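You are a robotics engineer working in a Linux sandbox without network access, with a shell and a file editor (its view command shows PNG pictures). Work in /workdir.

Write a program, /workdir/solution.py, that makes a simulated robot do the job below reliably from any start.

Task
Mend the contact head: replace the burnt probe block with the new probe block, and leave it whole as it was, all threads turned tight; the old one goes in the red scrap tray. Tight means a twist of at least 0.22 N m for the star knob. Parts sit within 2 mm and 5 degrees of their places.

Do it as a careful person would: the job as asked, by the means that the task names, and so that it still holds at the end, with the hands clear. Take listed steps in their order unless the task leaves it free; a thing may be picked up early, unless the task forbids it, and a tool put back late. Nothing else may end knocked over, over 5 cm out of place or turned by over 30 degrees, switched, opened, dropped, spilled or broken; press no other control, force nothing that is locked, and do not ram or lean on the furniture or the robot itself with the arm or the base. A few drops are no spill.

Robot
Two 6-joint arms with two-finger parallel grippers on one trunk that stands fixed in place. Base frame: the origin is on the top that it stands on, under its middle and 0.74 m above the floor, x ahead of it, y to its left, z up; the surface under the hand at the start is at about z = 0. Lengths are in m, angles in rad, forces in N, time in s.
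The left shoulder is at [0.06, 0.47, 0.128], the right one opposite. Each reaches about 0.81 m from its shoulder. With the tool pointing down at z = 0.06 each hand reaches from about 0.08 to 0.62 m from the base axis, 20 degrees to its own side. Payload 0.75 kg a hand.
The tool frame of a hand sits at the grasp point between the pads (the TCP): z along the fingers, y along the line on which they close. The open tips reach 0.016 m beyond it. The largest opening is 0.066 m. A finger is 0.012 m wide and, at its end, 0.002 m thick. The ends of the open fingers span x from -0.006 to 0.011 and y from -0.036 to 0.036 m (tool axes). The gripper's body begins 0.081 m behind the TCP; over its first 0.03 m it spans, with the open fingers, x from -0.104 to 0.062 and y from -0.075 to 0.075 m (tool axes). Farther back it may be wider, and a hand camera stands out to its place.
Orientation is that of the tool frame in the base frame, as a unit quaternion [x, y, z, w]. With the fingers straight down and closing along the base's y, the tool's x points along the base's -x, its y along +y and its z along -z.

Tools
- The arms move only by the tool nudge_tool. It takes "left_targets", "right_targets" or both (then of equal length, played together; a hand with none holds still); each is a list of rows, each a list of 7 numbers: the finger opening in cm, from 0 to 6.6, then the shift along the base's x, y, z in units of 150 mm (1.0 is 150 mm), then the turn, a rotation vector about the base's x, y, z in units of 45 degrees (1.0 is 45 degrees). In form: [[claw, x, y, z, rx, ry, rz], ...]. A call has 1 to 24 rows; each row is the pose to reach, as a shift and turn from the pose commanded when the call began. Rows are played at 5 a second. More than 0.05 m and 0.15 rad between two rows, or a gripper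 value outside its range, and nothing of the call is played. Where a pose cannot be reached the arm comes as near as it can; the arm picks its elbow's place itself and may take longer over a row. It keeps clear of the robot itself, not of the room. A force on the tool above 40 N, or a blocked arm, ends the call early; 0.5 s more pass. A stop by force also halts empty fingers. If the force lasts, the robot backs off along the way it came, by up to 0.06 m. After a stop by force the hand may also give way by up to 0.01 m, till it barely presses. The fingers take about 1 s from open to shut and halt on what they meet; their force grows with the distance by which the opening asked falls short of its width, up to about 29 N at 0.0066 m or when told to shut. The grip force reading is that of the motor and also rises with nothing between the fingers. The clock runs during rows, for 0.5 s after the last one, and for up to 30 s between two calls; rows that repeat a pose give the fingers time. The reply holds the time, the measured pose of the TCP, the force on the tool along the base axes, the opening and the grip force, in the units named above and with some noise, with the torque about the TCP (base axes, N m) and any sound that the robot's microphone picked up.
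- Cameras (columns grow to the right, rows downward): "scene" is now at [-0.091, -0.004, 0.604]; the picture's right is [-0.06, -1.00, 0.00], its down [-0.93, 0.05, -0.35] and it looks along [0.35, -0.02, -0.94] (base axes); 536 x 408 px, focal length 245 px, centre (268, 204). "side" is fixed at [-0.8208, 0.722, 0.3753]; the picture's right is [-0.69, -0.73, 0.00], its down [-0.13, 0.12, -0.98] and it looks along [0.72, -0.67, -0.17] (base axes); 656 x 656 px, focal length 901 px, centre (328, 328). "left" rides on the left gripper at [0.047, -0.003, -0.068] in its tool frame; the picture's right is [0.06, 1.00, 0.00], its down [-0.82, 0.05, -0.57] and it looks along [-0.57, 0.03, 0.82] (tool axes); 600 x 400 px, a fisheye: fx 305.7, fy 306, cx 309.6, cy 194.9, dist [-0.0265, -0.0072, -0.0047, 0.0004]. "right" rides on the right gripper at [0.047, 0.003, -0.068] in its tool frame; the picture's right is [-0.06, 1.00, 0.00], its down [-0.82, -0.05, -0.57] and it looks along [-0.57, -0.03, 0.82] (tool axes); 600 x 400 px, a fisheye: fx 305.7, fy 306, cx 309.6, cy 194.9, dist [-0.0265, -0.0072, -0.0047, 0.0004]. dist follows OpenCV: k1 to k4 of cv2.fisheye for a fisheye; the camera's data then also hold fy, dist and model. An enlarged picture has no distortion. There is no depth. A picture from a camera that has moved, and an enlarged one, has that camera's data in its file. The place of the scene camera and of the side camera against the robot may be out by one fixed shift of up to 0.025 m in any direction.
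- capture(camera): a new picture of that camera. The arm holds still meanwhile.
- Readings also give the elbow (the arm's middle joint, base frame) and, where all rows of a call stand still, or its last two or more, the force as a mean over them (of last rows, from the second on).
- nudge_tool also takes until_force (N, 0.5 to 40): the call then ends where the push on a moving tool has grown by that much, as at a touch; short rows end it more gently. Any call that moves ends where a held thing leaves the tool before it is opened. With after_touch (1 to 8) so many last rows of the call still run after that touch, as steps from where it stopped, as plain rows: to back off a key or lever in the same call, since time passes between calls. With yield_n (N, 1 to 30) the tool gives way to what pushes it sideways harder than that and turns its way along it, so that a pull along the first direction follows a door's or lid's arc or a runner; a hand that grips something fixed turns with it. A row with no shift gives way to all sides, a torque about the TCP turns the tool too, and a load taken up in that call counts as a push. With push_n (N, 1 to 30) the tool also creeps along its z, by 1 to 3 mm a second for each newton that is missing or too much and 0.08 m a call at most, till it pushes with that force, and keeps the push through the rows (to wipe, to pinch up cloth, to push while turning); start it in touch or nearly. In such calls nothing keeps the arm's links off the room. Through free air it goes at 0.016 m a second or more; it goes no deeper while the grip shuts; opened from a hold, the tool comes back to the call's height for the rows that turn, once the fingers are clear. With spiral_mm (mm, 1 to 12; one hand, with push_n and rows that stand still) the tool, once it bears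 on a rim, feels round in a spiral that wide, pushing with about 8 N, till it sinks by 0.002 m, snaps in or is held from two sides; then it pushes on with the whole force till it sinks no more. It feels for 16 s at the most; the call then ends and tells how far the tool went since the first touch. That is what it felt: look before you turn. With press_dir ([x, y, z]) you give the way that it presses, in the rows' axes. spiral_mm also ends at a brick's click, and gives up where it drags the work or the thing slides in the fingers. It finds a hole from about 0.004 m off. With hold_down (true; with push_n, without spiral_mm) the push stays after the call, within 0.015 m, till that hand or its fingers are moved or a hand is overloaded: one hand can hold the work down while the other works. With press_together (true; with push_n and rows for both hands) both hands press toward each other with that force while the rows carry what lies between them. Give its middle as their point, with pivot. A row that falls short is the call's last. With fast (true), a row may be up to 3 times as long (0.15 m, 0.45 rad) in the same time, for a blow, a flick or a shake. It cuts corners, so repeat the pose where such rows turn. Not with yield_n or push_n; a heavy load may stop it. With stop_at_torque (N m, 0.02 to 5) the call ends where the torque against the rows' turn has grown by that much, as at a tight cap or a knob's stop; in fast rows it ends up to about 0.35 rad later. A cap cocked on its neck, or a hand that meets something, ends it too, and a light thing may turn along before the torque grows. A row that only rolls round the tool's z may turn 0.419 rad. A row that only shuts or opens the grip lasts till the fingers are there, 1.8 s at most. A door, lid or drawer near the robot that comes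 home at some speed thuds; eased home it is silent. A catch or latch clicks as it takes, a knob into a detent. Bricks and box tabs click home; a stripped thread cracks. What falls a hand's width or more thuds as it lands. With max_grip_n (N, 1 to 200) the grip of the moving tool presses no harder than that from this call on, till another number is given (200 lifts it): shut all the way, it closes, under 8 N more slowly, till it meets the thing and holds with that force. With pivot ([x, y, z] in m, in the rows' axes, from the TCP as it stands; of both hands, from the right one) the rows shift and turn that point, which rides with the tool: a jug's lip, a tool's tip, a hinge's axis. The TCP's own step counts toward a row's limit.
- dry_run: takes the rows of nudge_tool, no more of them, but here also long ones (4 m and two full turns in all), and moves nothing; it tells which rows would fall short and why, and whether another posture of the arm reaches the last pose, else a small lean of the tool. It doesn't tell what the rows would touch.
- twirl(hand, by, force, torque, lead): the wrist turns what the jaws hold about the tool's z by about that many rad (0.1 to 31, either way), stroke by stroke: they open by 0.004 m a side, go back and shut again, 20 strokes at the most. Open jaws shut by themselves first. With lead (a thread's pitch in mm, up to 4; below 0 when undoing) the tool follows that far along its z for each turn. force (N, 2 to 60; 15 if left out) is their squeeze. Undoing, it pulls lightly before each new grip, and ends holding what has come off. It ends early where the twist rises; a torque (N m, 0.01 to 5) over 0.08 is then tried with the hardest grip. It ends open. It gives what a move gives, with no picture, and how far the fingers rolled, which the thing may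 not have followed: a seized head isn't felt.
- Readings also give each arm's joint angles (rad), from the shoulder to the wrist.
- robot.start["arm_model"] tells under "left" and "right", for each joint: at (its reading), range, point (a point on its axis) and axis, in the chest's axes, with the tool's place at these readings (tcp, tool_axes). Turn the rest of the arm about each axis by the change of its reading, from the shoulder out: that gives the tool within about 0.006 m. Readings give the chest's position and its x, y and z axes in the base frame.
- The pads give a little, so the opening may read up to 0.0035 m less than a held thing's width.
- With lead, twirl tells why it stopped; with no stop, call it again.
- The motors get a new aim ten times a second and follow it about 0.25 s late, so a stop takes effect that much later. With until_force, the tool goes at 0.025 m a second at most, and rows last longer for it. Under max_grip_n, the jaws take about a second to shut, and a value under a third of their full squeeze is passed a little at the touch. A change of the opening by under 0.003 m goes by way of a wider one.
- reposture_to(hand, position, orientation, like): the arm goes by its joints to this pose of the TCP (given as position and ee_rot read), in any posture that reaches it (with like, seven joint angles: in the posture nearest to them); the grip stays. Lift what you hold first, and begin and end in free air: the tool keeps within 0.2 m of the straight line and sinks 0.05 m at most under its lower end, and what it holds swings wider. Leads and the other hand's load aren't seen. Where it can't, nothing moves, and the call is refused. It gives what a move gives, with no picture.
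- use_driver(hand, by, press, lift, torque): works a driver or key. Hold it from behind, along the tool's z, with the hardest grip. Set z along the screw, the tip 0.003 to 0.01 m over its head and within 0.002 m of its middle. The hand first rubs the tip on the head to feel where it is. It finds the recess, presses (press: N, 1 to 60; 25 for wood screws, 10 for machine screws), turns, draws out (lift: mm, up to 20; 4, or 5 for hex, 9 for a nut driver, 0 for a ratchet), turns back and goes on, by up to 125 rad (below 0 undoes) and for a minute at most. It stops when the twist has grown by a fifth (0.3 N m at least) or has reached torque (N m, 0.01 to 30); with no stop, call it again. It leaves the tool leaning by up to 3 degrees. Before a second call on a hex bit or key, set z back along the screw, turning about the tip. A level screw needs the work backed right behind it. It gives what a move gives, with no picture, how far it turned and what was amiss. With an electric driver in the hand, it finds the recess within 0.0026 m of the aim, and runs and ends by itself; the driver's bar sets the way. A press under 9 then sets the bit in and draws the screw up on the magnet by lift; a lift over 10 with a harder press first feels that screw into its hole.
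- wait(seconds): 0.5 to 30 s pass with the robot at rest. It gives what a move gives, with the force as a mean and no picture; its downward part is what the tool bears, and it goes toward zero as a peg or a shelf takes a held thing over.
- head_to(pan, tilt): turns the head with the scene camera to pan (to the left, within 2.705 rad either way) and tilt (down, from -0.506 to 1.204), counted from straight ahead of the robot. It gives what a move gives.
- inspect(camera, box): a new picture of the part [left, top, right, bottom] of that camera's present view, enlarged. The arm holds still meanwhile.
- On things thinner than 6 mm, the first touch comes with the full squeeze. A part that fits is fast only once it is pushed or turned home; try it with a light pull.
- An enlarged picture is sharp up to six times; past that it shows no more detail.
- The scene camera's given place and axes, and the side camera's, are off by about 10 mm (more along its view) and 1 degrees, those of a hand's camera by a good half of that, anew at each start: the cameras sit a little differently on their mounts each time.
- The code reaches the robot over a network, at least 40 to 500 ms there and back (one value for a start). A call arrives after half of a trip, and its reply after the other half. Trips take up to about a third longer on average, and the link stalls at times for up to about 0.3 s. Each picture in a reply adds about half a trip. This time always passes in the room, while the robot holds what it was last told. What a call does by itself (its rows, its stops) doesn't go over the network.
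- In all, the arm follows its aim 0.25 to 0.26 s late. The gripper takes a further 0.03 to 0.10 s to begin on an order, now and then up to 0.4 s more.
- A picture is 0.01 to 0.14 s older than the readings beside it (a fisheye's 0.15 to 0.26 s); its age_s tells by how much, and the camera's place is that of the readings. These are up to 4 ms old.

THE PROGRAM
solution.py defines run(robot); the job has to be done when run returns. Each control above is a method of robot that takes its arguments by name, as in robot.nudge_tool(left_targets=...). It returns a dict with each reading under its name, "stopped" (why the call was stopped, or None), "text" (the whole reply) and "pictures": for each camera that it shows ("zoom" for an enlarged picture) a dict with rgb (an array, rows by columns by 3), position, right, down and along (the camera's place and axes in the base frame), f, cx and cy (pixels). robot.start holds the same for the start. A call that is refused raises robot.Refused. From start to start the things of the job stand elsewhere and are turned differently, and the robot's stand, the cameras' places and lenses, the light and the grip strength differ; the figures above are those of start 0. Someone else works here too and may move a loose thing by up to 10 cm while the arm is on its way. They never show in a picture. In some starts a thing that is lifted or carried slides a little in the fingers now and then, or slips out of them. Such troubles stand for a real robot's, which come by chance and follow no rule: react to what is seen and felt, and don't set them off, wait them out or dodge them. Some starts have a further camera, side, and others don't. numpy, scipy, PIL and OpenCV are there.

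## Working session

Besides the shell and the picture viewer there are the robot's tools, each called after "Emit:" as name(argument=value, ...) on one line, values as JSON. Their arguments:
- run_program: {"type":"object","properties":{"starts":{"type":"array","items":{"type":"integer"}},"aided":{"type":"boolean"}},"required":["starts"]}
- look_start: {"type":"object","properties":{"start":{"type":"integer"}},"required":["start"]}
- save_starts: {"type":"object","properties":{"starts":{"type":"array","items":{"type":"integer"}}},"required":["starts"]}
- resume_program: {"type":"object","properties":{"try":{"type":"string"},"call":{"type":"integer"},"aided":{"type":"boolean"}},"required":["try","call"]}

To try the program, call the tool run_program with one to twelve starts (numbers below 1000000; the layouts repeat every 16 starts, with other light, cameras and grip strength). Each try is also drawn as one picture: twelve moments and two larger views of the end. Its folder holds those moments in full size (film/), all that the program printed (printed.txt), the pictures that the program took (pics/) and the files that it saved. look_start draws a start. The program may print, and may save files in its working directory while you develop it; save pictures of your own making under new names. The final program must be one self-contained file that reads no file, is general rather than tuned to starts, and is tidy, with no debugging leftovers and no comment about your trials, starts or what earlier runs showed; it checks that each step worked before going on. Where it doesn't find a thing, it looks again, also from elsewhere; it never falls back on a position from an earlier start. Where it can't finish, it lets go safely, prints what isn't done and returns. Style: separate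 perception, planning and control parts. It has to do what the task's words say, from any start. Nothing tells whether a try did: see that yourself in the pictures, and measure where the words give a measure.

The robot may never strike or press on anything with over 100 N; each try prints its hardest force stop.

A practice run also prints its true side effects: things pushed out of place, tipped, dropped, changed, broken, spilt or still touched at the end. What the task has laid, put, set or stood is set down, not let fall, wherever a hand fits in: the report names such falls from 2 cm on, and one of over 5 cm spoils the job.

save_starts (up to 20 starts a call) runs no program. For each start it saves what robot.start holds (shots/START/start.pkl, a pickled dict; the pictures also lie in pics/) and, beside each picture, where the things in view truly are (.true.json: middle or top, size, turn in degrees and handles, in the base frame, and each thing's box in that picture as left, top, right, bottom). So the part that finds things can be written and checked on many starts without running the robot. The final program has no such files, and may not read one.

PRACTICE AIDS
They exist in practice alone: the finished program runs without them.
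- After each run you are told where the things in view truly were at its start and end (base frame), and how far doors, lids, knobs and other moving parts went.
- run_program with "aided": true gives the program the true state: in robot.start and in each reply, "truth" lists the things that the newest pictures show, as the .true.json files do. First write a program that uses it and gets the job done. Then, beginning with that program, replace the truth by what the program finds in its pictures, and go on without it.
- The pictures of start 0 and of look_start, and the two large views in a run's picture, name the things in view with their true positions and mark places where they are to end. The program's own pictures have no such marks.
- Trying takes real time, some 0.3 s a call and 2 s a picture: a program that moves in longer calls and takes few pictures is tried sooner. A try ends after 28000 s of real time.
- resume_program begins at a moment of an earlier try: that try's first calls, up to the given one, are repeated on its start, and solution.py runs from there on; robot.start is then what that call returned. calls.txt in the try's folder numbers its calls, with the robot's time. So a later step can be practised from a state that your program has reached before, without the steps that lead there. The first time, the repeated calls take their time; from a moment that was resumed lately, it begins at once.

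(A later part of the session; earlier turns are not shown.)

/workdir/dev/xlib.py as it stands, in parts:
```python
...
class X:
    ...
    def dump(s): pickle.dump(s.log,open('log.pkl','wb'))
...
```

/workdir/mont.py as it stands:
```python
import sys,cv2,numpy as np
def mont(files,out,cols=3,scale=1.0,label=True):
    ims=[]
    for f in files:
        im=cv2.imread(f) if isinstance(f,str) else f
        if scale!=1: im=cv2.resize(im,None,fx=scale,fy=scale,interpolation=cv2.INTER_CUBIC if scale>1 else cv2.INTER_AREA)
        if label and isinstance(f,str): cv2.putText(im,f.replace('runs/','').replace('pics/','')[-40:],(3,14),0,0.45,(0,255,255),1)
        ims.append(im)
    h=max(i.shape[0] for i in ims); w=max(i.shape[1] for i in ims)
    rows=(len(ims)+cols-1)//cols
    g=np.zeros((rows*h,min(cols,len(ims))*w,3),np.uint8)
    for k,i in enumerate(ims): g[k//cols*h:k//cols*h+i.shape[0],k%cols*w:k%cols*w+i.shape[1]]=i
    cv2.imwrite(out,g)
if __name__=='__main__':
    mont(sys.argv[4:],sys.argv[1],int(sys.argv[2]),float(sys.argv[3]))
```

View /tmp/m.png

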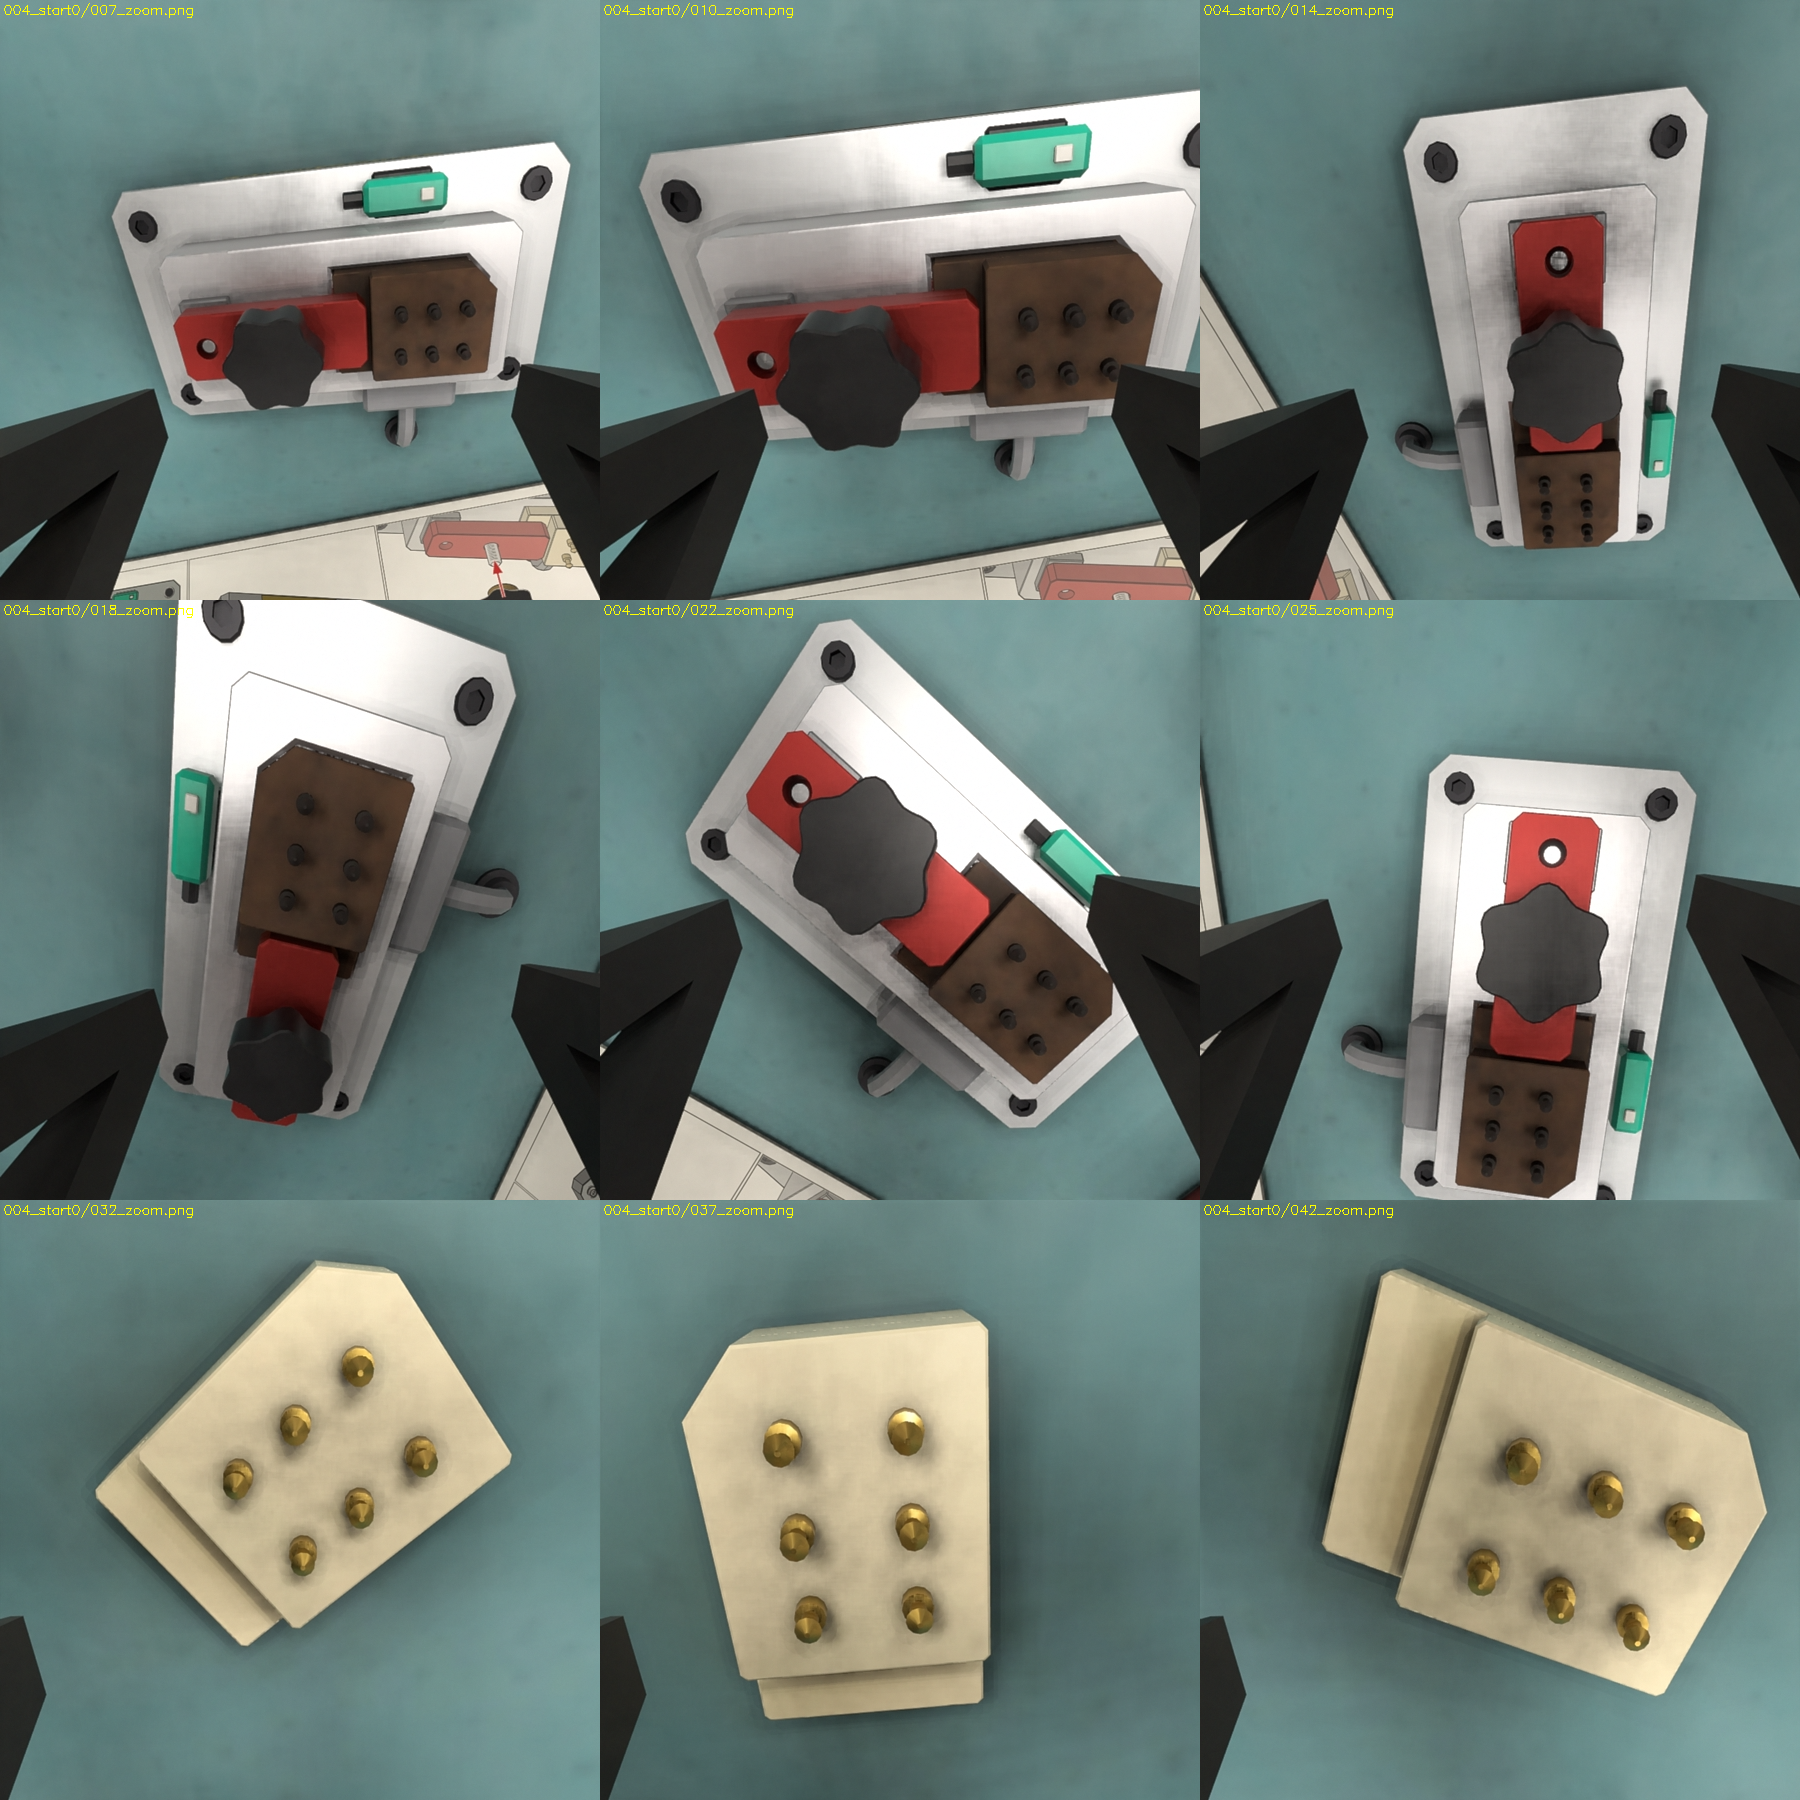

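View /tmp/m2.png

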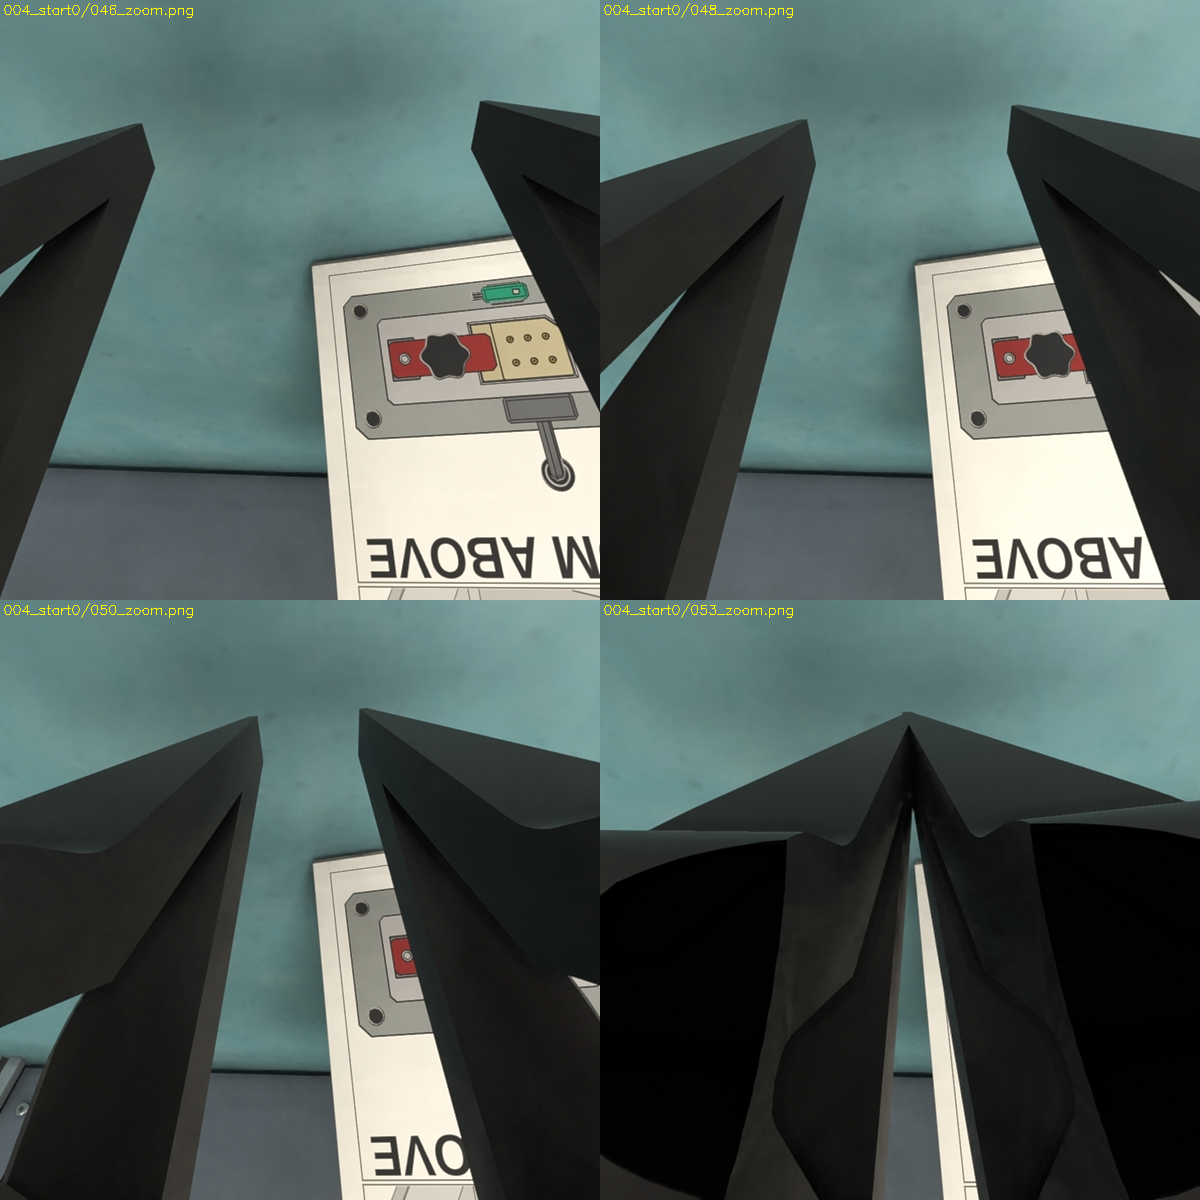

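```bash
cd /workdir; cat > dev/ba0.py <<'E'
import numpy as np, json, cv2
from scipy.optimize import least_squares
from scipy.spatial.transform import Rotation as Rot
np.set_printoptions(precision=4,suppress=True,linewidth=170)
obs={
'004_start0/pics/007':dict(A=(143,227),B=(537,183),C=(191,394),D=(509,368),pA1=(122,192),pA2=(112,215),pB1=(555,142),pB2=(571,164),pC2=(172,404),pC1=(191,416),hole=(207,349),knob=(273,364),bl_xy=(375,380),bl_xY=(487,372),bl_c2=(497,288),hA2=(159,270),hB2=(522,230)),
'004_start0/pics/014':dict(A=(468,135),C=(241,161),D=(295,529),B=(443,523),pA1=(508,114),pA2=(486,87),pC2=(220,118),pC1=(203,150),hole=(359,261),knob=(366,383),hA2=(445,185),hC2=(270,203),bl_xY=(324,548),bl_c2=(404,545)),
'004_start0/pics/018':dict(B=(223,18),D=(474,101),A=(184,474),C=(340,501),knob=(277,478),hB2=(249,72),hB1=(232,88),hD2=(444,136),hD1=(451,158),bl_xy=(364,351),bl_xY=(414,184),bl_c2=(294,149),bl_c1=(257,175)),
'004_start0/pics/022':dict(A=(238,61),C=(113,243),D=(423,505),pA1=(251,19),pA2=(219,24),pC2=(86,231),pC1=(91,263),hole=(198,192),knob=(265,256),bl_xy=(331,393),bl_xY=(434,483),bl_c2=(512,414),hA1=(242,84),hA2=(224,88)),
'004_start0/pics/025':dict(A=(462,204),C=(259,188),D=(226,572),pA1=(497,196),pA2=(479,170),pC2=(250,154),pC1=(229,175),hole=(352,253),knob=(343,353),bl_xy=(266,465),bl_xY=(256,585),bl_c2=(364,597),bl_c1=(386,577),hA1=(450,229),hA2=(440,214),hC2=(277,204),hC1=(265,217)),
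'003_start0/pics/008':dict(A=(119,75),B=(544,13),C=(177,284),D=(513,248),pA1=(96,34),pA2=(86,65),pC2=(157,296),pC1=(177,311),hole=(187,191),knob=(257,184),bl_xy=(369,233),bl_xY=(493,219),bl_c2=(503,108),bl_c1=(482,81),hA1=(143,90),hA2=(135,106),hB1=(520,35),hB2=(531,48)),
}
names=sorted({n for o in obs.values() for n in o}); V=list(obs)
cams=[json.load(open(f'runs/{v}_zoom.json')) for v in V]
def T0(c): return np.array([c['right'],c['down'],c['along']]),np.array(c['position'])-[0.18,-0.074,0]
P0=[]
for n in names:
    A=np.zeros((3,3));b=np.zeros(3);cnt=0
    for v,c in zip(V,cams):
        if n in obs[v]:
            R,p=T0(c);u=obs[v][n];d=R.T@[(u[0]-c['cx'])/c['f'],(u[1]-c['cy'])/c['f'],1];d/=np.linalg.norm(d)
            M=np.eye(3)-np.outer(d,d);A+=M;b+=M@p;cnt+=1
    A[2,2]+=1e-2; b[2]+=1e-2*0.04
    P0.append(np.linalg.solve(A,b))
x0=np.r_[np.ravel(P0),np.zeros(6*len(V))]
def res(x):
    P=dict(zip(names,x[:3*len(names)].reshape(-1,3)));D=x[3*len(names):].reshape(-1,6);r=[]
    for v,c,d in zip(V,cams,D):
        R,p=T0(c);R=R@Rot.from_rotvec(d[:3]).as_matrix().T;p=p+d[3:]
        for n,u in obs[v].items():
            q=R@(P[n]-p);r+=[c['f']*q[0]/q[2]+c['cx']-u[0],c['f']*q[1]/q[2]+c['cy']-u[1]]
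    r+=list((P['knob']-[0,0,0.085])*1e5)+[P['hole'][0]*1e5,(P['A'][2]-P['B'][2])*1e5,(P['A'][2]-P['C'][2])*1e5,(P['bl_xY'][1]-0.082)*1e5]
    r+=[(P[n][2]-0.04)*10 for n in names]
    return np.array(r)
s=least_squares(res,x0,loss='soft_l1')
print(np.abs(s.fun).mean())
for n,p in zip(names,s.x[:3*len(names)].reshape(-1,3)): print(n,(p*1e3).round(1))
D=s.x[3*len(names):].reshape(-1,6)
for v,d in zip(V,D): print(v,np.degrees(d[:3]).round(2),(d[3:]*1e3).round(1))
np.save('/tmp/D.npy',D)
E
python3 dev/ba0.py
```

```text
0.5947200677453277
A [-39.3 -56.5  15.2]
B [-37.4 106.8  15.2]
C [ 38.1 -57.7  15.2]
D [ 41.9 107.1  12.2]
bl_c1 [-19.1  74.6  57.8]
bl_c2 [-10.8  82.   59.8]
bl_xY [21.5 82.  59. ]
bl_xy [20.4 36.8 60.7]
hA1 [-30.5 -40.4  44.2]
hA2 [-26.6 -44.1  45.1]
hB1 [-29.6  90.9  41.2]
hB2 [-25.7  94.9  41.6]
hC1 [ 30.4 -41.4  40. ]
hC2 [ 25.9 -44.7  44.4]
hD1 [33.4 90.3 40. ]
hD2 [29.5 94.5 40. ]
hole [  0.  -28.2  61.7]
knob [-0.  0. 85.]
pA1 [-51.8 -60.8  14.3]
pA2 [-44.  -68.4  14.7]
pB1 [-50.8 102.   40. ]
pB2 [-44.  108.8  40. ]
pC1 [ 50.8 -62.   13.9]
pC2 [ 42.6 -69.9  14.3]
004_start0/pics/007 [-0.89 -2.12 -2.75] [13.1  1.1 -4.6]
004_start0/pics/014 [-1.41 -2.25 -2.66] [ 3.6 12.7 -3. ]
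004_start0/pics/018 [-0.77 -2.18 -2.87] [ 4.8 -6.3 -2.3]
004_start0/pics/022 [-2.04 -2.69 -2.38] [ 7.6  6.  -6.8]
004_start0/pics/025 [-0.64 -3.99 -2.78] [ 1.5  9.8 -4.5]
003_start0/pics/008 [-0.98 -1.88 -3.12] [13.  -1.2 -4.7]
```

```bash
mkdir -p /workdir/src; cd /workdir; cat > src/a_geometry.py <<'E'
"""Mend the contact head: exchange its burnt probe block for the new one.

The parts are found by fitting their known shapes to camera pictures. Every grasp and
every insertion is steered by what the hand's own camera sees of the fingers, the held
part and the goal, because the arm's readings are only good to some millimetres.

Sections: geometry, shapes, perception, control, planning. Metres and radians throughout.
"""
import cv2
import numpy as np
from scipy.spatial import ConvexHull
from scipy.spatial.transform import Rotation

MM = 0.001
DEG = np.pi / 180


# ======================================================================================
# Geometry
# ======================================================================================

def pose(position=(0, 0, 0), rotation=None):
    """A rigid transform as a 4 x 4 matrix."""
    result = np.eye(4)
    result[:3, 3] = position
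    if rotation is not None:
        result[:3, :3] = rotation
    return result


def turn(vector):
    return Rotation.from_rotvec(np.asarray(vector, float)).as_matrix()


def turn_vector(rotation):
    return Rotation.from_matrix(rotation[:3, :3]).as_rotvec()


def upright(position, yaw=0.0):
    return pose(position, turn([0, 0, yaw]))


def inverse(transform):
    back = transform[:3, :3].T
    return pose(-back @ transform[:3, 3], back)


def apply(transform, points):
    return np.asarray(points, float) @ transform[:3, :3].T + transform[:3, 3]


def stepped(transform, step):
    """The transform shifted and turned by a 6-vector in its own axes."""
    return transform @ pose(step[:3], turn(step[3:]))


def step_between(first, second):
    """The 6-vector, in the axes of `first`, that leads to `second`."""
    change = inverse(first) @ second
    return np.r_[change[:3, 3], turn_vector(change)]


def yaw_of(transform):
    return np.arctan2(transform[1, 0] - transform[0, 1], transform[0, 0] + transform[1, 1])


def tilt_of(transform):
    return np.arccos(np.clip(transform[2, 2], -1, 1))


def wrapped(angle, period=2 * np.pi):
    return (angle + period / 2) % period - period / 2


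def norm(vector):
    return float(np.linalg.norm(vector))

E
cat > src/b_body.py <<'E'

# ======================================================================================
# Shapes
# ======================================================================================

COLOURS = {
    'bench': (95, 135, 135), 'metal': (195, 193, 193), 'black': (42, 42, 42),
    'red': (150, 40, 38), 'burnt': (75, 52, 36), 'cream': (210, 195, 155),
    'gold': (140, 110, 45), 'green': (70, 190, 155), 'grey': (120, 120, 122),
    'hidden': (42, 42, 42),
}
STUFFS = list(COLOURS)
BENCH, HIDDEN = STUFFS.index('bench'), STUFFS.index('hidden')


class Solid:
    """A convex piece of a body, or a convex hollow cut out of it."""

    def __init__(self, corners, stuff, hollow=False, tracked=True):
        self.corners = np.asarray(corners, float)
        self.stuff, self.hollow, self.tracked = STUFFS.index(stuff), hollow, tracked
        hull = ConvexHull(self.corners)
        _, first, face = np.unique(hull.equations.round(6) + 0.0, axis=0,
                                   return_index=True, return_inverse=True)
        self.planes = hull.equations[first]
        face = face.ravel()
        edges = {}
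        for index, (corner_ids, neighbours) in enumerate(zip(hull.simplices, hull.neighbors)):
            for k, other in enumerate(neighbours):
                if hull.equations[index, :3] @ hull.equations[other, :3] < 0.9999:
                    edges[tuple(sorted(np.delete(corner_ids, k)))] = (face[index], face[other])
        self.edges = sorted(edges.items())

    def samples(self, spacing):
        """Rows of point, direction and the normals of both faces along all edges."""
        rows = []
        for (a, b), (left, right) in self.edges:
            span = self.corners[b] - self.corners[a]
            count = max(1, round(norm(span) / spacing))
            for k in range(count):
                rows.append(np.r_[self.corners[a] + span * (k + 0.5) / count, span / norm(span),
                                  self.planes[left, :3], self.planes[right, :3], self.hollow])
        return rows


class Body:
    """A rigid thing made of solids, with points along its edges for fitting."""

    def __init__(self, solids, spacing=1.5 * MM):
        self.solids = [s for s in solids if not s.hollow]
        self.hollows = [s for s in solids if s.hollow]
        self.corners = np.vstack([s.corners for s in self.solids])
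        rows = np.array([row for s in solids if s.tracked for row in s.samples(spacing)])
        rows = rows.reshape(-1, 13)
        self.points, self.directions, self.left, self.right = np.split(rows[:, :12], 4, axis=1)
        self.on_hollow = rows[:, 12] > 0

    @staticmethod
    def _spans(solids, eye, rays):
        """For each ray and solid, where the ray enters and leaves."""
        planes = np.vstack([s.planes for s in solids]).astype(np.float32)
        starts = np.cumsum([0] + [len(s.planes) for s in solids[:-1]])
        slope = planes[:, :3] @ rays.T.astype(np.float32)
        slope[slope == 0] = 1e-12
        reach = -(planes[:, :3] @ eye + planes[:, 3]).astype(np.float32)[:, None] / slope
        enter = np.maximum.reduceat(np.where(slope < 0, reach, -np.inf), starts)
        leave = np.minimum.reduceat(np.where(slope > 0, reach, np.inf), starts)
        return enter, leave

    def cast(self, eye, rays):
        """Depth and stuff of what the rays hit first; a miss has infinite depth."""
        enter, leave = self._spans(self.solids, eye, rays)
        if self.hollows:
            for start, end in zip(*self._spans(self.hollows, eye, rays)):
                enter = np.where((enter > start) & (enter < end), end, enter)
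        depth = np.where((enter < leave) & (enter > 0), enter, np.inf)
        stuffs = np.array([s.stuff for s in self.solids])
        return depth.min(0), stuffs[depth.argmin(0)]


def prism(outline, bottom, top, stuff, **options):
    """An outline, raised from bottom to top; all in millimetres."""
    return Solid([(x * MM, y * MM, z * MM) for z in (bottom, top) for x, y in outline],
                 stuff, **options)


def oblong(x0, x1, y0, y1, bevel=0.0):
    if not bevel:
        return [(x0, y0), (x1, y0), (x1, y1), (x0, y1)]
    return [(x0 + bevel, y0), (x1 - bevel, y0), (x1, y0 + bevel), (x1, y1 - bevel),
            (x1 - bevel, y1), (x0 + bevel, y1), (x0, y1 - bevel), (x0, y0 + bevel)]


def disc(x, y, radius, sides=12):
    angles = np.arange(sides) * 2 * np.pi / sides
    return list(zip(x + radius * np.cos(angles), y + radius * np.sin(angles)))

E
cat > src/d_fit.py <<'E'

# ======================================================================================
# Perception: fitting shapes to a picture
# ======================================================================================

class Picture:
    """A picture without distortion. `pose` is where the readings put its camera."""

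    def __init__(self, data):
        self.rgb = np.asarray(data['rgb'])
        self.smooth = cv2.GaussianBlur(self.rgb.astype(np.float32), (0, 0), 0.7)
        self.focal = float(data['f'])
        self.centre = np.array([data['cx'], data['cy']], float) - 0.5
        axes = np.array([data['right'], data['down'], data['along']], float).T
        self.pose = pose(data['position'], Rotation.from_matrix(axes).as_matrix())

    def project(self, points):
        points = np.asarray(points, float)
        return self.focal * points[..., :2] / np.maximum(points[..., 2:], 1e-3) + self.centre

    def rays(self, pixels):
        flat = (np.asarray(pixels, float) - self.centre) / self.focal
        return np.concatenate([flat, np.ones_like(flat[..., :1])], axis=-1)

    def holds(self, pixels, margin=2):
        size = np.array(self.rgb.shape[1::-1])
        return np.all((pixels >= margin) & (pixels <= size - 1 - margin), axis=-1)

    def colours(self, pixels):
        """The colours at a two-dimensional array of pixels."""
        return cv2.remap(self.smooth, pixels.astype(np.float32), None, cv2.INTER_LINEAR,
                         borderMode=cv2.BORDER_REPLICATE)


def cast_into(scene, rays):
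    """Depth and stuff along camera rays; `scene` lists (body, pose in the camera's frame)."""
    depth, stuff = np.full(len(rays), np.inf), np.full(len(rays), BENCH)
    for body, placed in scene:
        back = inverse(placed)
        body_depth, body_stuff = body.cast(back[:3, 3], rays @ back[:3, :3].T)
        nearer = body_depth < depth
        depth[nearer], stuff[nearer] = body_depth[nearer], body_stuff[nearer]
    return depth, stuff


def tones(colours):
    """Brightness and two hues on a log scale: their steps don't depend on the light."""
    red, green, blue = np.moveaxis(np.log(np.asarray(colours, np.float32) + 12), -1, 0)
    return np.stack([0.2 * (red + green + blue), 1.3 * (red - green),
                     0.75 * (red + green) - 1.5 * blue], axis=-1)


STUFF_TONES = tones(list(COLOURS.values()))


class Outline:
    """The visible points of some bodies at which one stuff borders on another.

    `members` lists (body, pose in the group's frame), `placed` is the group's pose in
    the camera's frame and `others` lists what else is in view.
    """

    def __init__(self, picture, members, placed, others=()):
        self.picture = picture
        eye = inverse(placed)[:3, 3]
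        points, directions = [], []
        for body, inner in members:
            sight = body.points - apply(inverse(inner), eye)
            rim = ((sight * body.left).sum(1) > 0) != ((sight * body.right).sum(1) > 0)
            keep = rim | body.on_hollow
            points.append(apply(inner, body.points[keep]))
            directions.append(body.directions[keep] @ inner[:3, :3].T)
        points, directions = np.vstack(points), np.vstack(directions)
        seen = apply(placed, points)
        pixels = picture.project(seen)
        along = picture.project(apply(placed, points + 0.1 * MM * directions)) - pixels
        length = np.linalg.norm(along, axis=1)
        keep = picture.holds(pixels) & (seen[:, 2] > 0.02)
        keep &= length > 0.025 * MM * picture.focal / np.maximum(seen[:, 2], 0.02)
        points, seen, pixels = points[keep], seen[keep], pixels[keep]
        normals = along[keep] @ [[0, 1], [-1, 0]] / length[keep, None]

        scene = [(body, placed @ inner) for body, inner in members] + list(others)
        sides = np.vstack([pixels + k * normals for k in (-2, 2, 0)])
        depth, stuff = (a.reshape(3, -1) for a in cast_into(scene, picture.rays(sides)))
        contrast = STUFF_TONES[stuff[1]] - STUFF_TONES[stuff[0]]
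        strength = np.linalg.norm(contrast, axis=1)
        keep = (depth[2] > seen[:, 2] - 0.8 * MM) & (strength > 0.3) & (stuff != HIDDEN).all(0)
        self.points, self.normals = points[keep], normals[keep]
        self.stuffs = stuff[:2, keep].T
        self.contrast, self.strength = contrast[keep] / strength[keep, None], strength[keep]

    def pixels(self, placed):
        return self.picture.project(apply(placed, self.points))

    def slopes(self, placed):
        """How far each point moves across its edge, in pixels, for a step of the pose."""
        seen = apply(placed, self.points)
        flat = (self.normals * seen[:, :2]).sum(1) / seen[:, 2]
        across = np.c_[self.normals, -flat] * (self.picture.focal / seen[:, 2:])
        across = across @ placed[:3, :3]
        return np.c_[across, np.cross(self.points, across)]

    def profiles(self, placed, reach):
        """Across each point, within `reach` pixels: the colours, and how like its edge they are."""
        offsets = np.arange(-reach - 3, reach + 4)
        line = self.pixels(placed)[:, None] + offsets[None, :, None] * self.normals[:, None]
        along = (self.normals @ [[0, 1], [-1, 0]])[:, None]
        colours = sum(self.picture.colours(line + k * along) for k in (-1, 0, 1)) / 3
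        tone = tones(colours)
        change = (tone[:, 4:] + tone[:, 3:-1] - tone[:, 1:-3] - tone[:, :-4]) / 2
        size = (change * self.contrast[:, None]).sum(2)
        agreement = np.clip(size / (np.linalg.norm(change, axis=2) + 1e-6), 0, 1)
        likeness = np.maximum(size, 0) * agreement / np.minimum(self.strength, 0.8)[:, None]
        return colours, likeness[:, 1:-1] * self.picture.holds(line[:, 3:-3], 0)

    def find(self, placed, reach):
        """The offset in pixels from each point to its edge in the picture, and a weight."""
        colours, likeness = self.profiles(placed, reach)
        rows = np.arange(len(likeness))
        nearness = 1 - 0.5 * (np.arange(-reach, reach + 1) / (reach + 1)) ** 2
        best = (likeness * nearness).argmax(1)
        window = colours[rows[:, None], best[:, None] + np.arange(7)]
        jump = window[:, 5:].mean(1) - window[:, :2].mean(1)
        rise = np.maximum((np.diff(window, axis=1) * jump[:, None]).sum(2), 0) ** 2 + 1e-9
        offset = best - reach + (rise * (np.arange(6) - 2.5)).sum(1) / rise.sum(1)
        return offset, np.clip((likeness[rows, best] - 0.08) / 0.3, 0, 1)


class Fit:
    """A fitted pose in the camera's frame, with the share of edge points that agree."""

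    def __init__(self, placed, share=0.0, count=0, information=None):
        self.placed, self.share, self.count = placed, share, count
        self.information = np.zeros((6, 6)) if information is None else information


def fit_shape(picture, members, guess, spread, others=(), reaches=(16, 10, 6, 3, 3), start=None):
    """Moves a group of bodies from `guess` onto the picture's edges.

    `spread` holds the six standard deviations of the guess, in the group's axes.
    """
    placed = guess if start is None else start
    prior = np.diag(1 / np.asarray(spread, float) ** 2)
    for reach in reaches:
        outline = Outline(picture, members, placed, others)
        if len(outline.points) < 12:
            return Fit(placed)
        offset, trust = outline.find(placed, reach)
        slopes, pull = outline.slopes(placed), step_between(placed, guess)
        step = np.zeros(6)
        for width in reach * np.geomspace(1.5, 0.4, 6):
            weight = trust * np.maximum(1 - ((offset - slopes @ step) / width) ** 2, 0) ** 2
            weight = weight / (0.6 * reach) ** 2
            information = slopes.T @ (slopes * weight[:, None])
            step = np.linalg.solve(information + prior, slopes.T @ (weight * offset) + prior @ pull)
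        placed = stepped(placed, step)
    agree = (np.abs(offset - slopes @ step) < 1.5) & (trust > 0.2)
    return Fit(placed, agree.mean(), int(agree.sum()), information)

E
cat > dev/shapes_param.py <<'E'
HP=dict(pw=51,py0=-69,py1=119,pb=8,pz=13,sx=39,sy0=-57,sy1=107,sr=5.5,sz=14,hw=30,hy0=-45,hy1=95,hb=4,hz=44,
        bw=13,by0=-40,by1=34,bb=3,bhy=-28,bhr=4.5,
        kw=20,ky0=22,ky1=82,kys=36,kc=9,kb=1,kzs=48,kzt=60,
        r0=15.5,r1=2.5,nz0=70,nz1=85,kph=0.)
def head_p(p):
    S=[prism(oblong(-p['pw'],p['pw'],p['py0'],p['py1'],p['pb']),0,p['pz'],'metal'),
       prism(oblong(-p['hw'],p['hw'],p['hy0'],p['hy1'],p['hb']),p['pz'],p['hz'],'metal')]
    for x in(-1,1):
        for y in(p['sy0'],p['sy1']): S.append(prism(disc(x*p['sx'],y,p['sr']),p['pz']-1,p['sz'],'black'))
    S.append(prism(oblong(-50,-30,22,68),13,30,'hidden',tracked=False))
    S.append(prism(oblong(30,50,28,75),0,36,'hidden',tracked=False))
    S.append(prism(oblong(40,85,42,62),0,32,'hidden',tracked=False))
    return Body(S)
def bar_p(p):
    return Body([prism(oblong(-p['bw'],p['bw'],p['by0'],p['by1'],p['bb']),48,60,'red')])
def block_p(p,st='burnt'):
    w,b,c=p['kw'],p['kb'],p['kc']
    def ol(y0): return [(-w+b,y0),(w-b,y0),(w,y0+b),(w,p['ky1']-b),(w-b,p['ky1']),(-w+c,p['ky1']),(-w,p['ky1']-c),(-w,y0+b)]
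    return Body([prism(ol(p['ky0']),34,p['kzs'],st),prism(ol(p['kys']),p['kzs'],p['kzt'],st)])
def knob_p(p):
    a=np.arange(37)*2*np.pi/36; r=p['r0']+p['r1']*np.cos(6*a); a=a+p['kph']*DEG
    P=np.c_[r*np.cos(a),r*np.sin(a)]
    return Body([prism([(0,0),P[i],P[i+1]],p['nz0'],p['nz1'],'black') for i in range(36)],spacing=0.003)
E
cat > dev/common.py <<'E'
import json,glob,pickle,sys,time
for f in sorted(glob.glob('/workdir/src/*.py')): exec(compile(open(f).read(),f,'exec'))
np.set_printoptions(precision=4,suppress=True,linewidth=170)
sys.path.insert(0,'/workdir')
from mont import mont
def load(path):
    path=path[:-4] if path.endswith('.png') else path
    d=json.load(open(path+'.json')); d['rgb']=cv2.imread(path+'.png')[:,:,::-1].copy(); return Picture(d)
def draw(pic,members,placed,others=(),im=None,scale=1):
    if im is None: im=cv2.resize(pic.rgb[:,:,::-1].copy(),None,fx=scale,fy=scale,interpolation=cv2.INTER_CUBIC)
    o=Outline(pic,members,placed,others)
    if len(o.points)==0: return im
    off,tr=o.find(placed,3)
    for p,a,t in zip(o.pixels(placed),off,tr):
        q=((p+0.5)*scale-0.5)*16
        cv2.circle(im,(int(q[0]),int(q[1])),16,(0,255,0) if abs(a)<1.5 and t>0.2 else (255,0,255),-1,cv2.LINE_AA,4)
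    return im
def fmt(T): return '%s %s'%((T[:3,3]*1e3).round(1),np.degrees(turn_vector(T)).round(2))
E
cat > dev/dims1.py <<'E'
exec(open('/workdir/dev/common.py').read()); exec(open('/workdir/dev/shapes_param.py').read())
V=['004_start0/pics/007','004_start0/pics/014','004_start0/pics/018','004_start0/pics/022','004_start0/pics/025','003_start0/pics/008']
D=np.load('/tmp/D.npy'); pics=[load(f'/workdir/runs/{v}_zoom') for v in V]
Ts=[inverse(pose(p.pose[:3,3]-[0.18,-0.074,0]+d[3:],turn(d[:3])@p.pose[:3,:3])) for p,d in zip(pics,D)]
I=np.eye(4)
def mem(p): return [(head_p(p),I),(bar_p(p),I),(block_p(p),I),(knob_p(p),I)]
p=dict(HP); p['kph']=30
M=mem(p); ims=[]
for i,pic in enumerate(pics):
    t=time.time(); f=fit_shape(pic,M,Ts[i],[.01]*3+[.1]*3,reaches=(8,6,4,3)); print(f.share,f.count,time.time()-t); Ts[i]=f.placed
    ims.append(draw(pic,M,f.placed))
mont(ims,'/tmp/m.png',3); pickle.dump((V,Ts),open('/tmp/Ts.pkl','wb'))
E
python3 dev/dims1.py
```

```text
0.8388888888888889 604 0.33570075035095215
0.7906602254428341 491 0.28896546363830566
0.676320272572402 397 0.31410932540893555
0.7573770491803279 462 0.2767472267150879
0.7984644913627639 416 0.25009942054748535
0.7982758620689655 463 0.26185154914855957
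```

View /tmp/m.png

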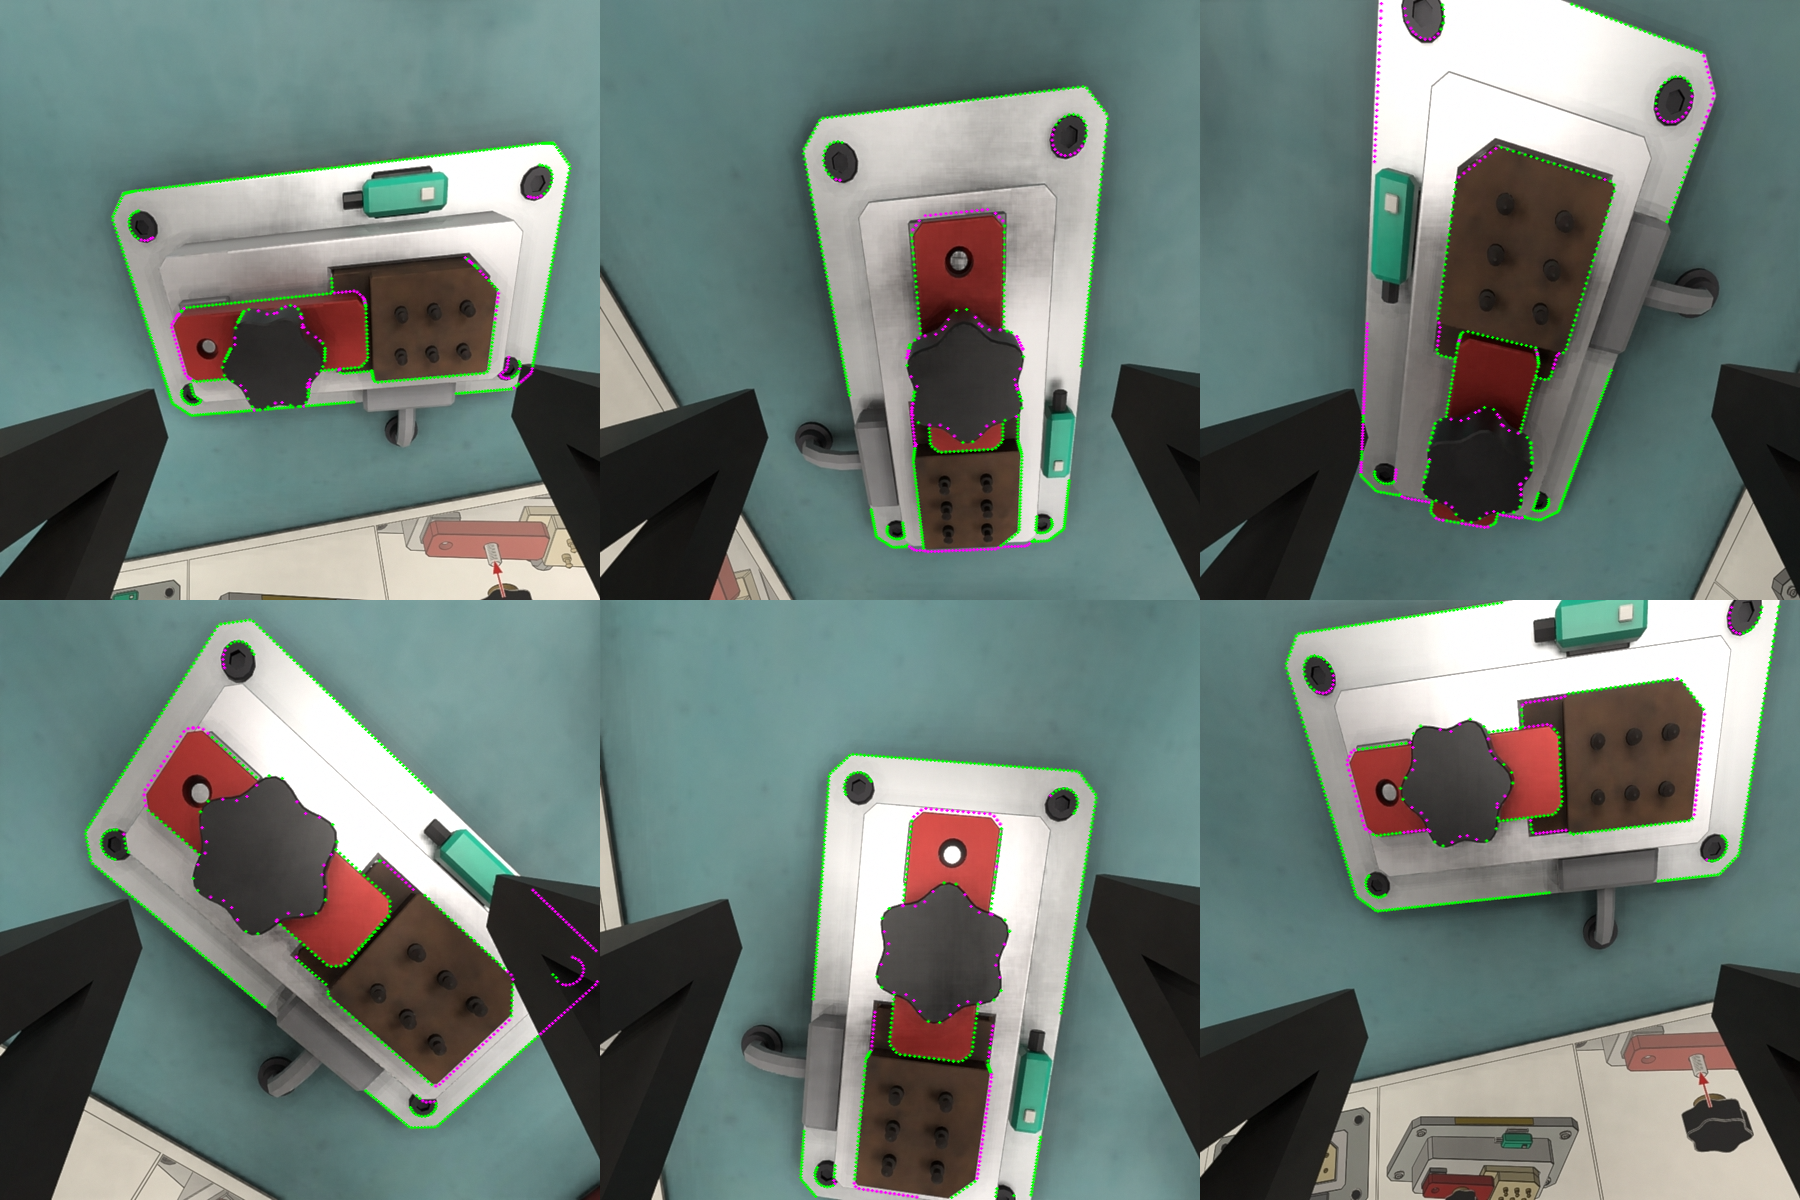

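```bash
cd /workdir; cat > dev/dimfit.py <<'E'
from scipy.spatial import cKDTree
_old_init=Body.__init__
def _init(self,solids,spacing=1.5*MM):
    _old_init(self,solids,spacing); self.all=[s for s in solids if s.tracked]; self.spacing=spacing
Body.__init__=_init
def recipe(body):
    r=[];o=0
    for s in body.all:
        for (a,b),_ in s.edges:
            n=max(1,round(norm(s.corners[b]-s.corners[a])/body.spacing))
            r+=[(o+a,o+b,(k+.5)/n) for k in range(n)]
        o+=len(s.corners)
    return np.array(r).reshape(-1,3)
def pts(members,recs):
    out=[]
    for (b,T),r in zip(members,recs):
        if len(r)==0: continue
        C=np.vstack([s.corners for s in b.all]); out.append(apply(T,C[r[:,0].astype(int)]*(1-r[:,2:])+C[r[:,1].astype(int)]*r[:,2:]))
    return np.vstack(out)
def dimfit(build,p,free,pics,Ts,iters=(4,3,3,3),others=None,sig=2.0,priors=None,verbose=True):
    """build(p,i)->members for view i (cached by key)"""
    p=dict(p);Ts=list(Ts);n=len(free)
    for reach in iters:
        cache={};H=np.zeros((n+6*len(pics),)*2);g=np.zeros(len(H));rs=[]
        for i,pic in enumerate(pics):
            key=build.key(i) if hasattr(build,'key') else 0
            if key not in cache:
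                M=build(p,i);recs=[recipe(b) for b,_ in M];P=pts(M,recs)
                dP=[(pts(build({**p,k:p[k]+0.01},i),recs)-P)/0.01 for k in free]
                cache[key]=(M,cKDTree(P),np.array(dP).reshape(n,-1,3))
            M,tree,dP=cache[key]
            o=Outline(pic,M,Ts[i],others[i] if others else ())
            idx=tree.query(o.points)[1]; off,tr=o.find(Ts[i],reach); S=o.slopes(Ts[i])
            J=np.zeros((len(off),len(H))); J[:,n+6*i:n+6*i+6]=S; J[:,:n]=np.einsum('kij,ij->ik',dP[:,idx],S[:,:3])
            w=tr/(1+(off/(0.25*reach))**2); rs.append(np.median(np.abs(off[tr>0.2])))
            H+=J.T@(J*w[:,None]); g+=J.T@(w*off)
            if priors:
                G,sp=priors[i]; W=1/np.array(sp)**2; H[n+6*i:n+6*i+6,n+6*i:n+6*i+6]+=np.diag(W); g[n+6*i:n+6*i+6]+=W*step_between(Ts[i],G)
        H+=np.diag([1/sig**2]*n+[1e2]*6*len(pics)); d=np.linalg.solve(H,g); sd=np.sqrt(np.diag(np.linalg.inv(H)))
        for k,v in zip(free,d): p[k]+=v
        Ts=[stepped(T,d[n+6*i:n+6*i+6]) for i,T in enumerate(Ts)]
    if verbose: print('med',np.round(rs,2)); print(', '.join('%s=%.2f(%.2f)'%(k,p[k],s) for k,s in zip(free,sd)))
    return p,Ts
E
cat > dev/dims2.py <<'E'
exec(open('/workdir/dev/common.py').read()); exec(open('/workdir/dev/dimfit.py').read()); exec(open('/workdir/dev/shapes_param.py').read())
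V,Ts=pickle.load(open('/tmp/Ts.pkl','rb')); pics=[load(f'/workdir/runs/{v}_zoom') for v in V]
I=np.eye(4)
def mem(p,i=0): return [(head_p(p),I),(bar_p(p),I),(block_p(p),I),(knob_p(p),I)]
p=dict(HP); p['kph']=30; p['r1']=1.8; p['r0']=16.2
free='pw py0 py1 pb pz sx sy0 sy1 sr sz hz bb kc r0 r1 nz0 nz1 kph kzt'.split()
p,Ts=dimfit(mem,p,free,pics,Ts,iters=(6,6,5,4,4,3,3,3,3,3))
M=mem(p)
mont([draw(pic,M,T) for pic,T in list(zip(pics,Ts))[1:5]],'/tmp/m.png',2); pickle.dump((V,Ts,p),open('/tmp/Ts2.pkl','wb'))
for pic,T in zip(pics,Ts): print(fmt(inverse(T)@inverse(pose([-0.18,0.074,0])@pic.pose)))
E
time python3 dev/dims2.py
```

```text
med [0.2  0.11 0.17 0.11 0.09 0.1 ]
pw=51.64(0.06), py0=-70.57(0.10), py1=118.54(0.11), pb=7.84(0.05), pz=12.72(0.20), sx=39.04(0.05), sy0=-58.03(0.09), sy1=106.01(0.09), sr=5.89(0.03), sz=14.71(0.22), hz=43.82(0.14), bb=3.09(0.06), kc=7.99(0.08), r0=16.35(0.03), r1=1.65(0.03), nz0=69.71(0.23), nz1=84.81(0.16), kph=30.15(0.18), kzt=58.82(0.10)
[19.9 -6.7 -1.2] [-1.36 -2.26 -2.18]
[14.3  6.1 -4.3] [-1.44 -2.37 -1.79]
[  8.  -10.6  -2.3] [-1.24 -2.11 -1.99]
[16.3 -2.5 -5.8] [-2.44 -3.04 -1.61]
[15.9  6.5 -4. ] [-0.86 -4.03 -1.68]
[19.8 -7.3 -3.7] [-1.71 -2.19 -2.46]
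real	0m50.691s
user	0m55.041s
sys	0m0.648s
```

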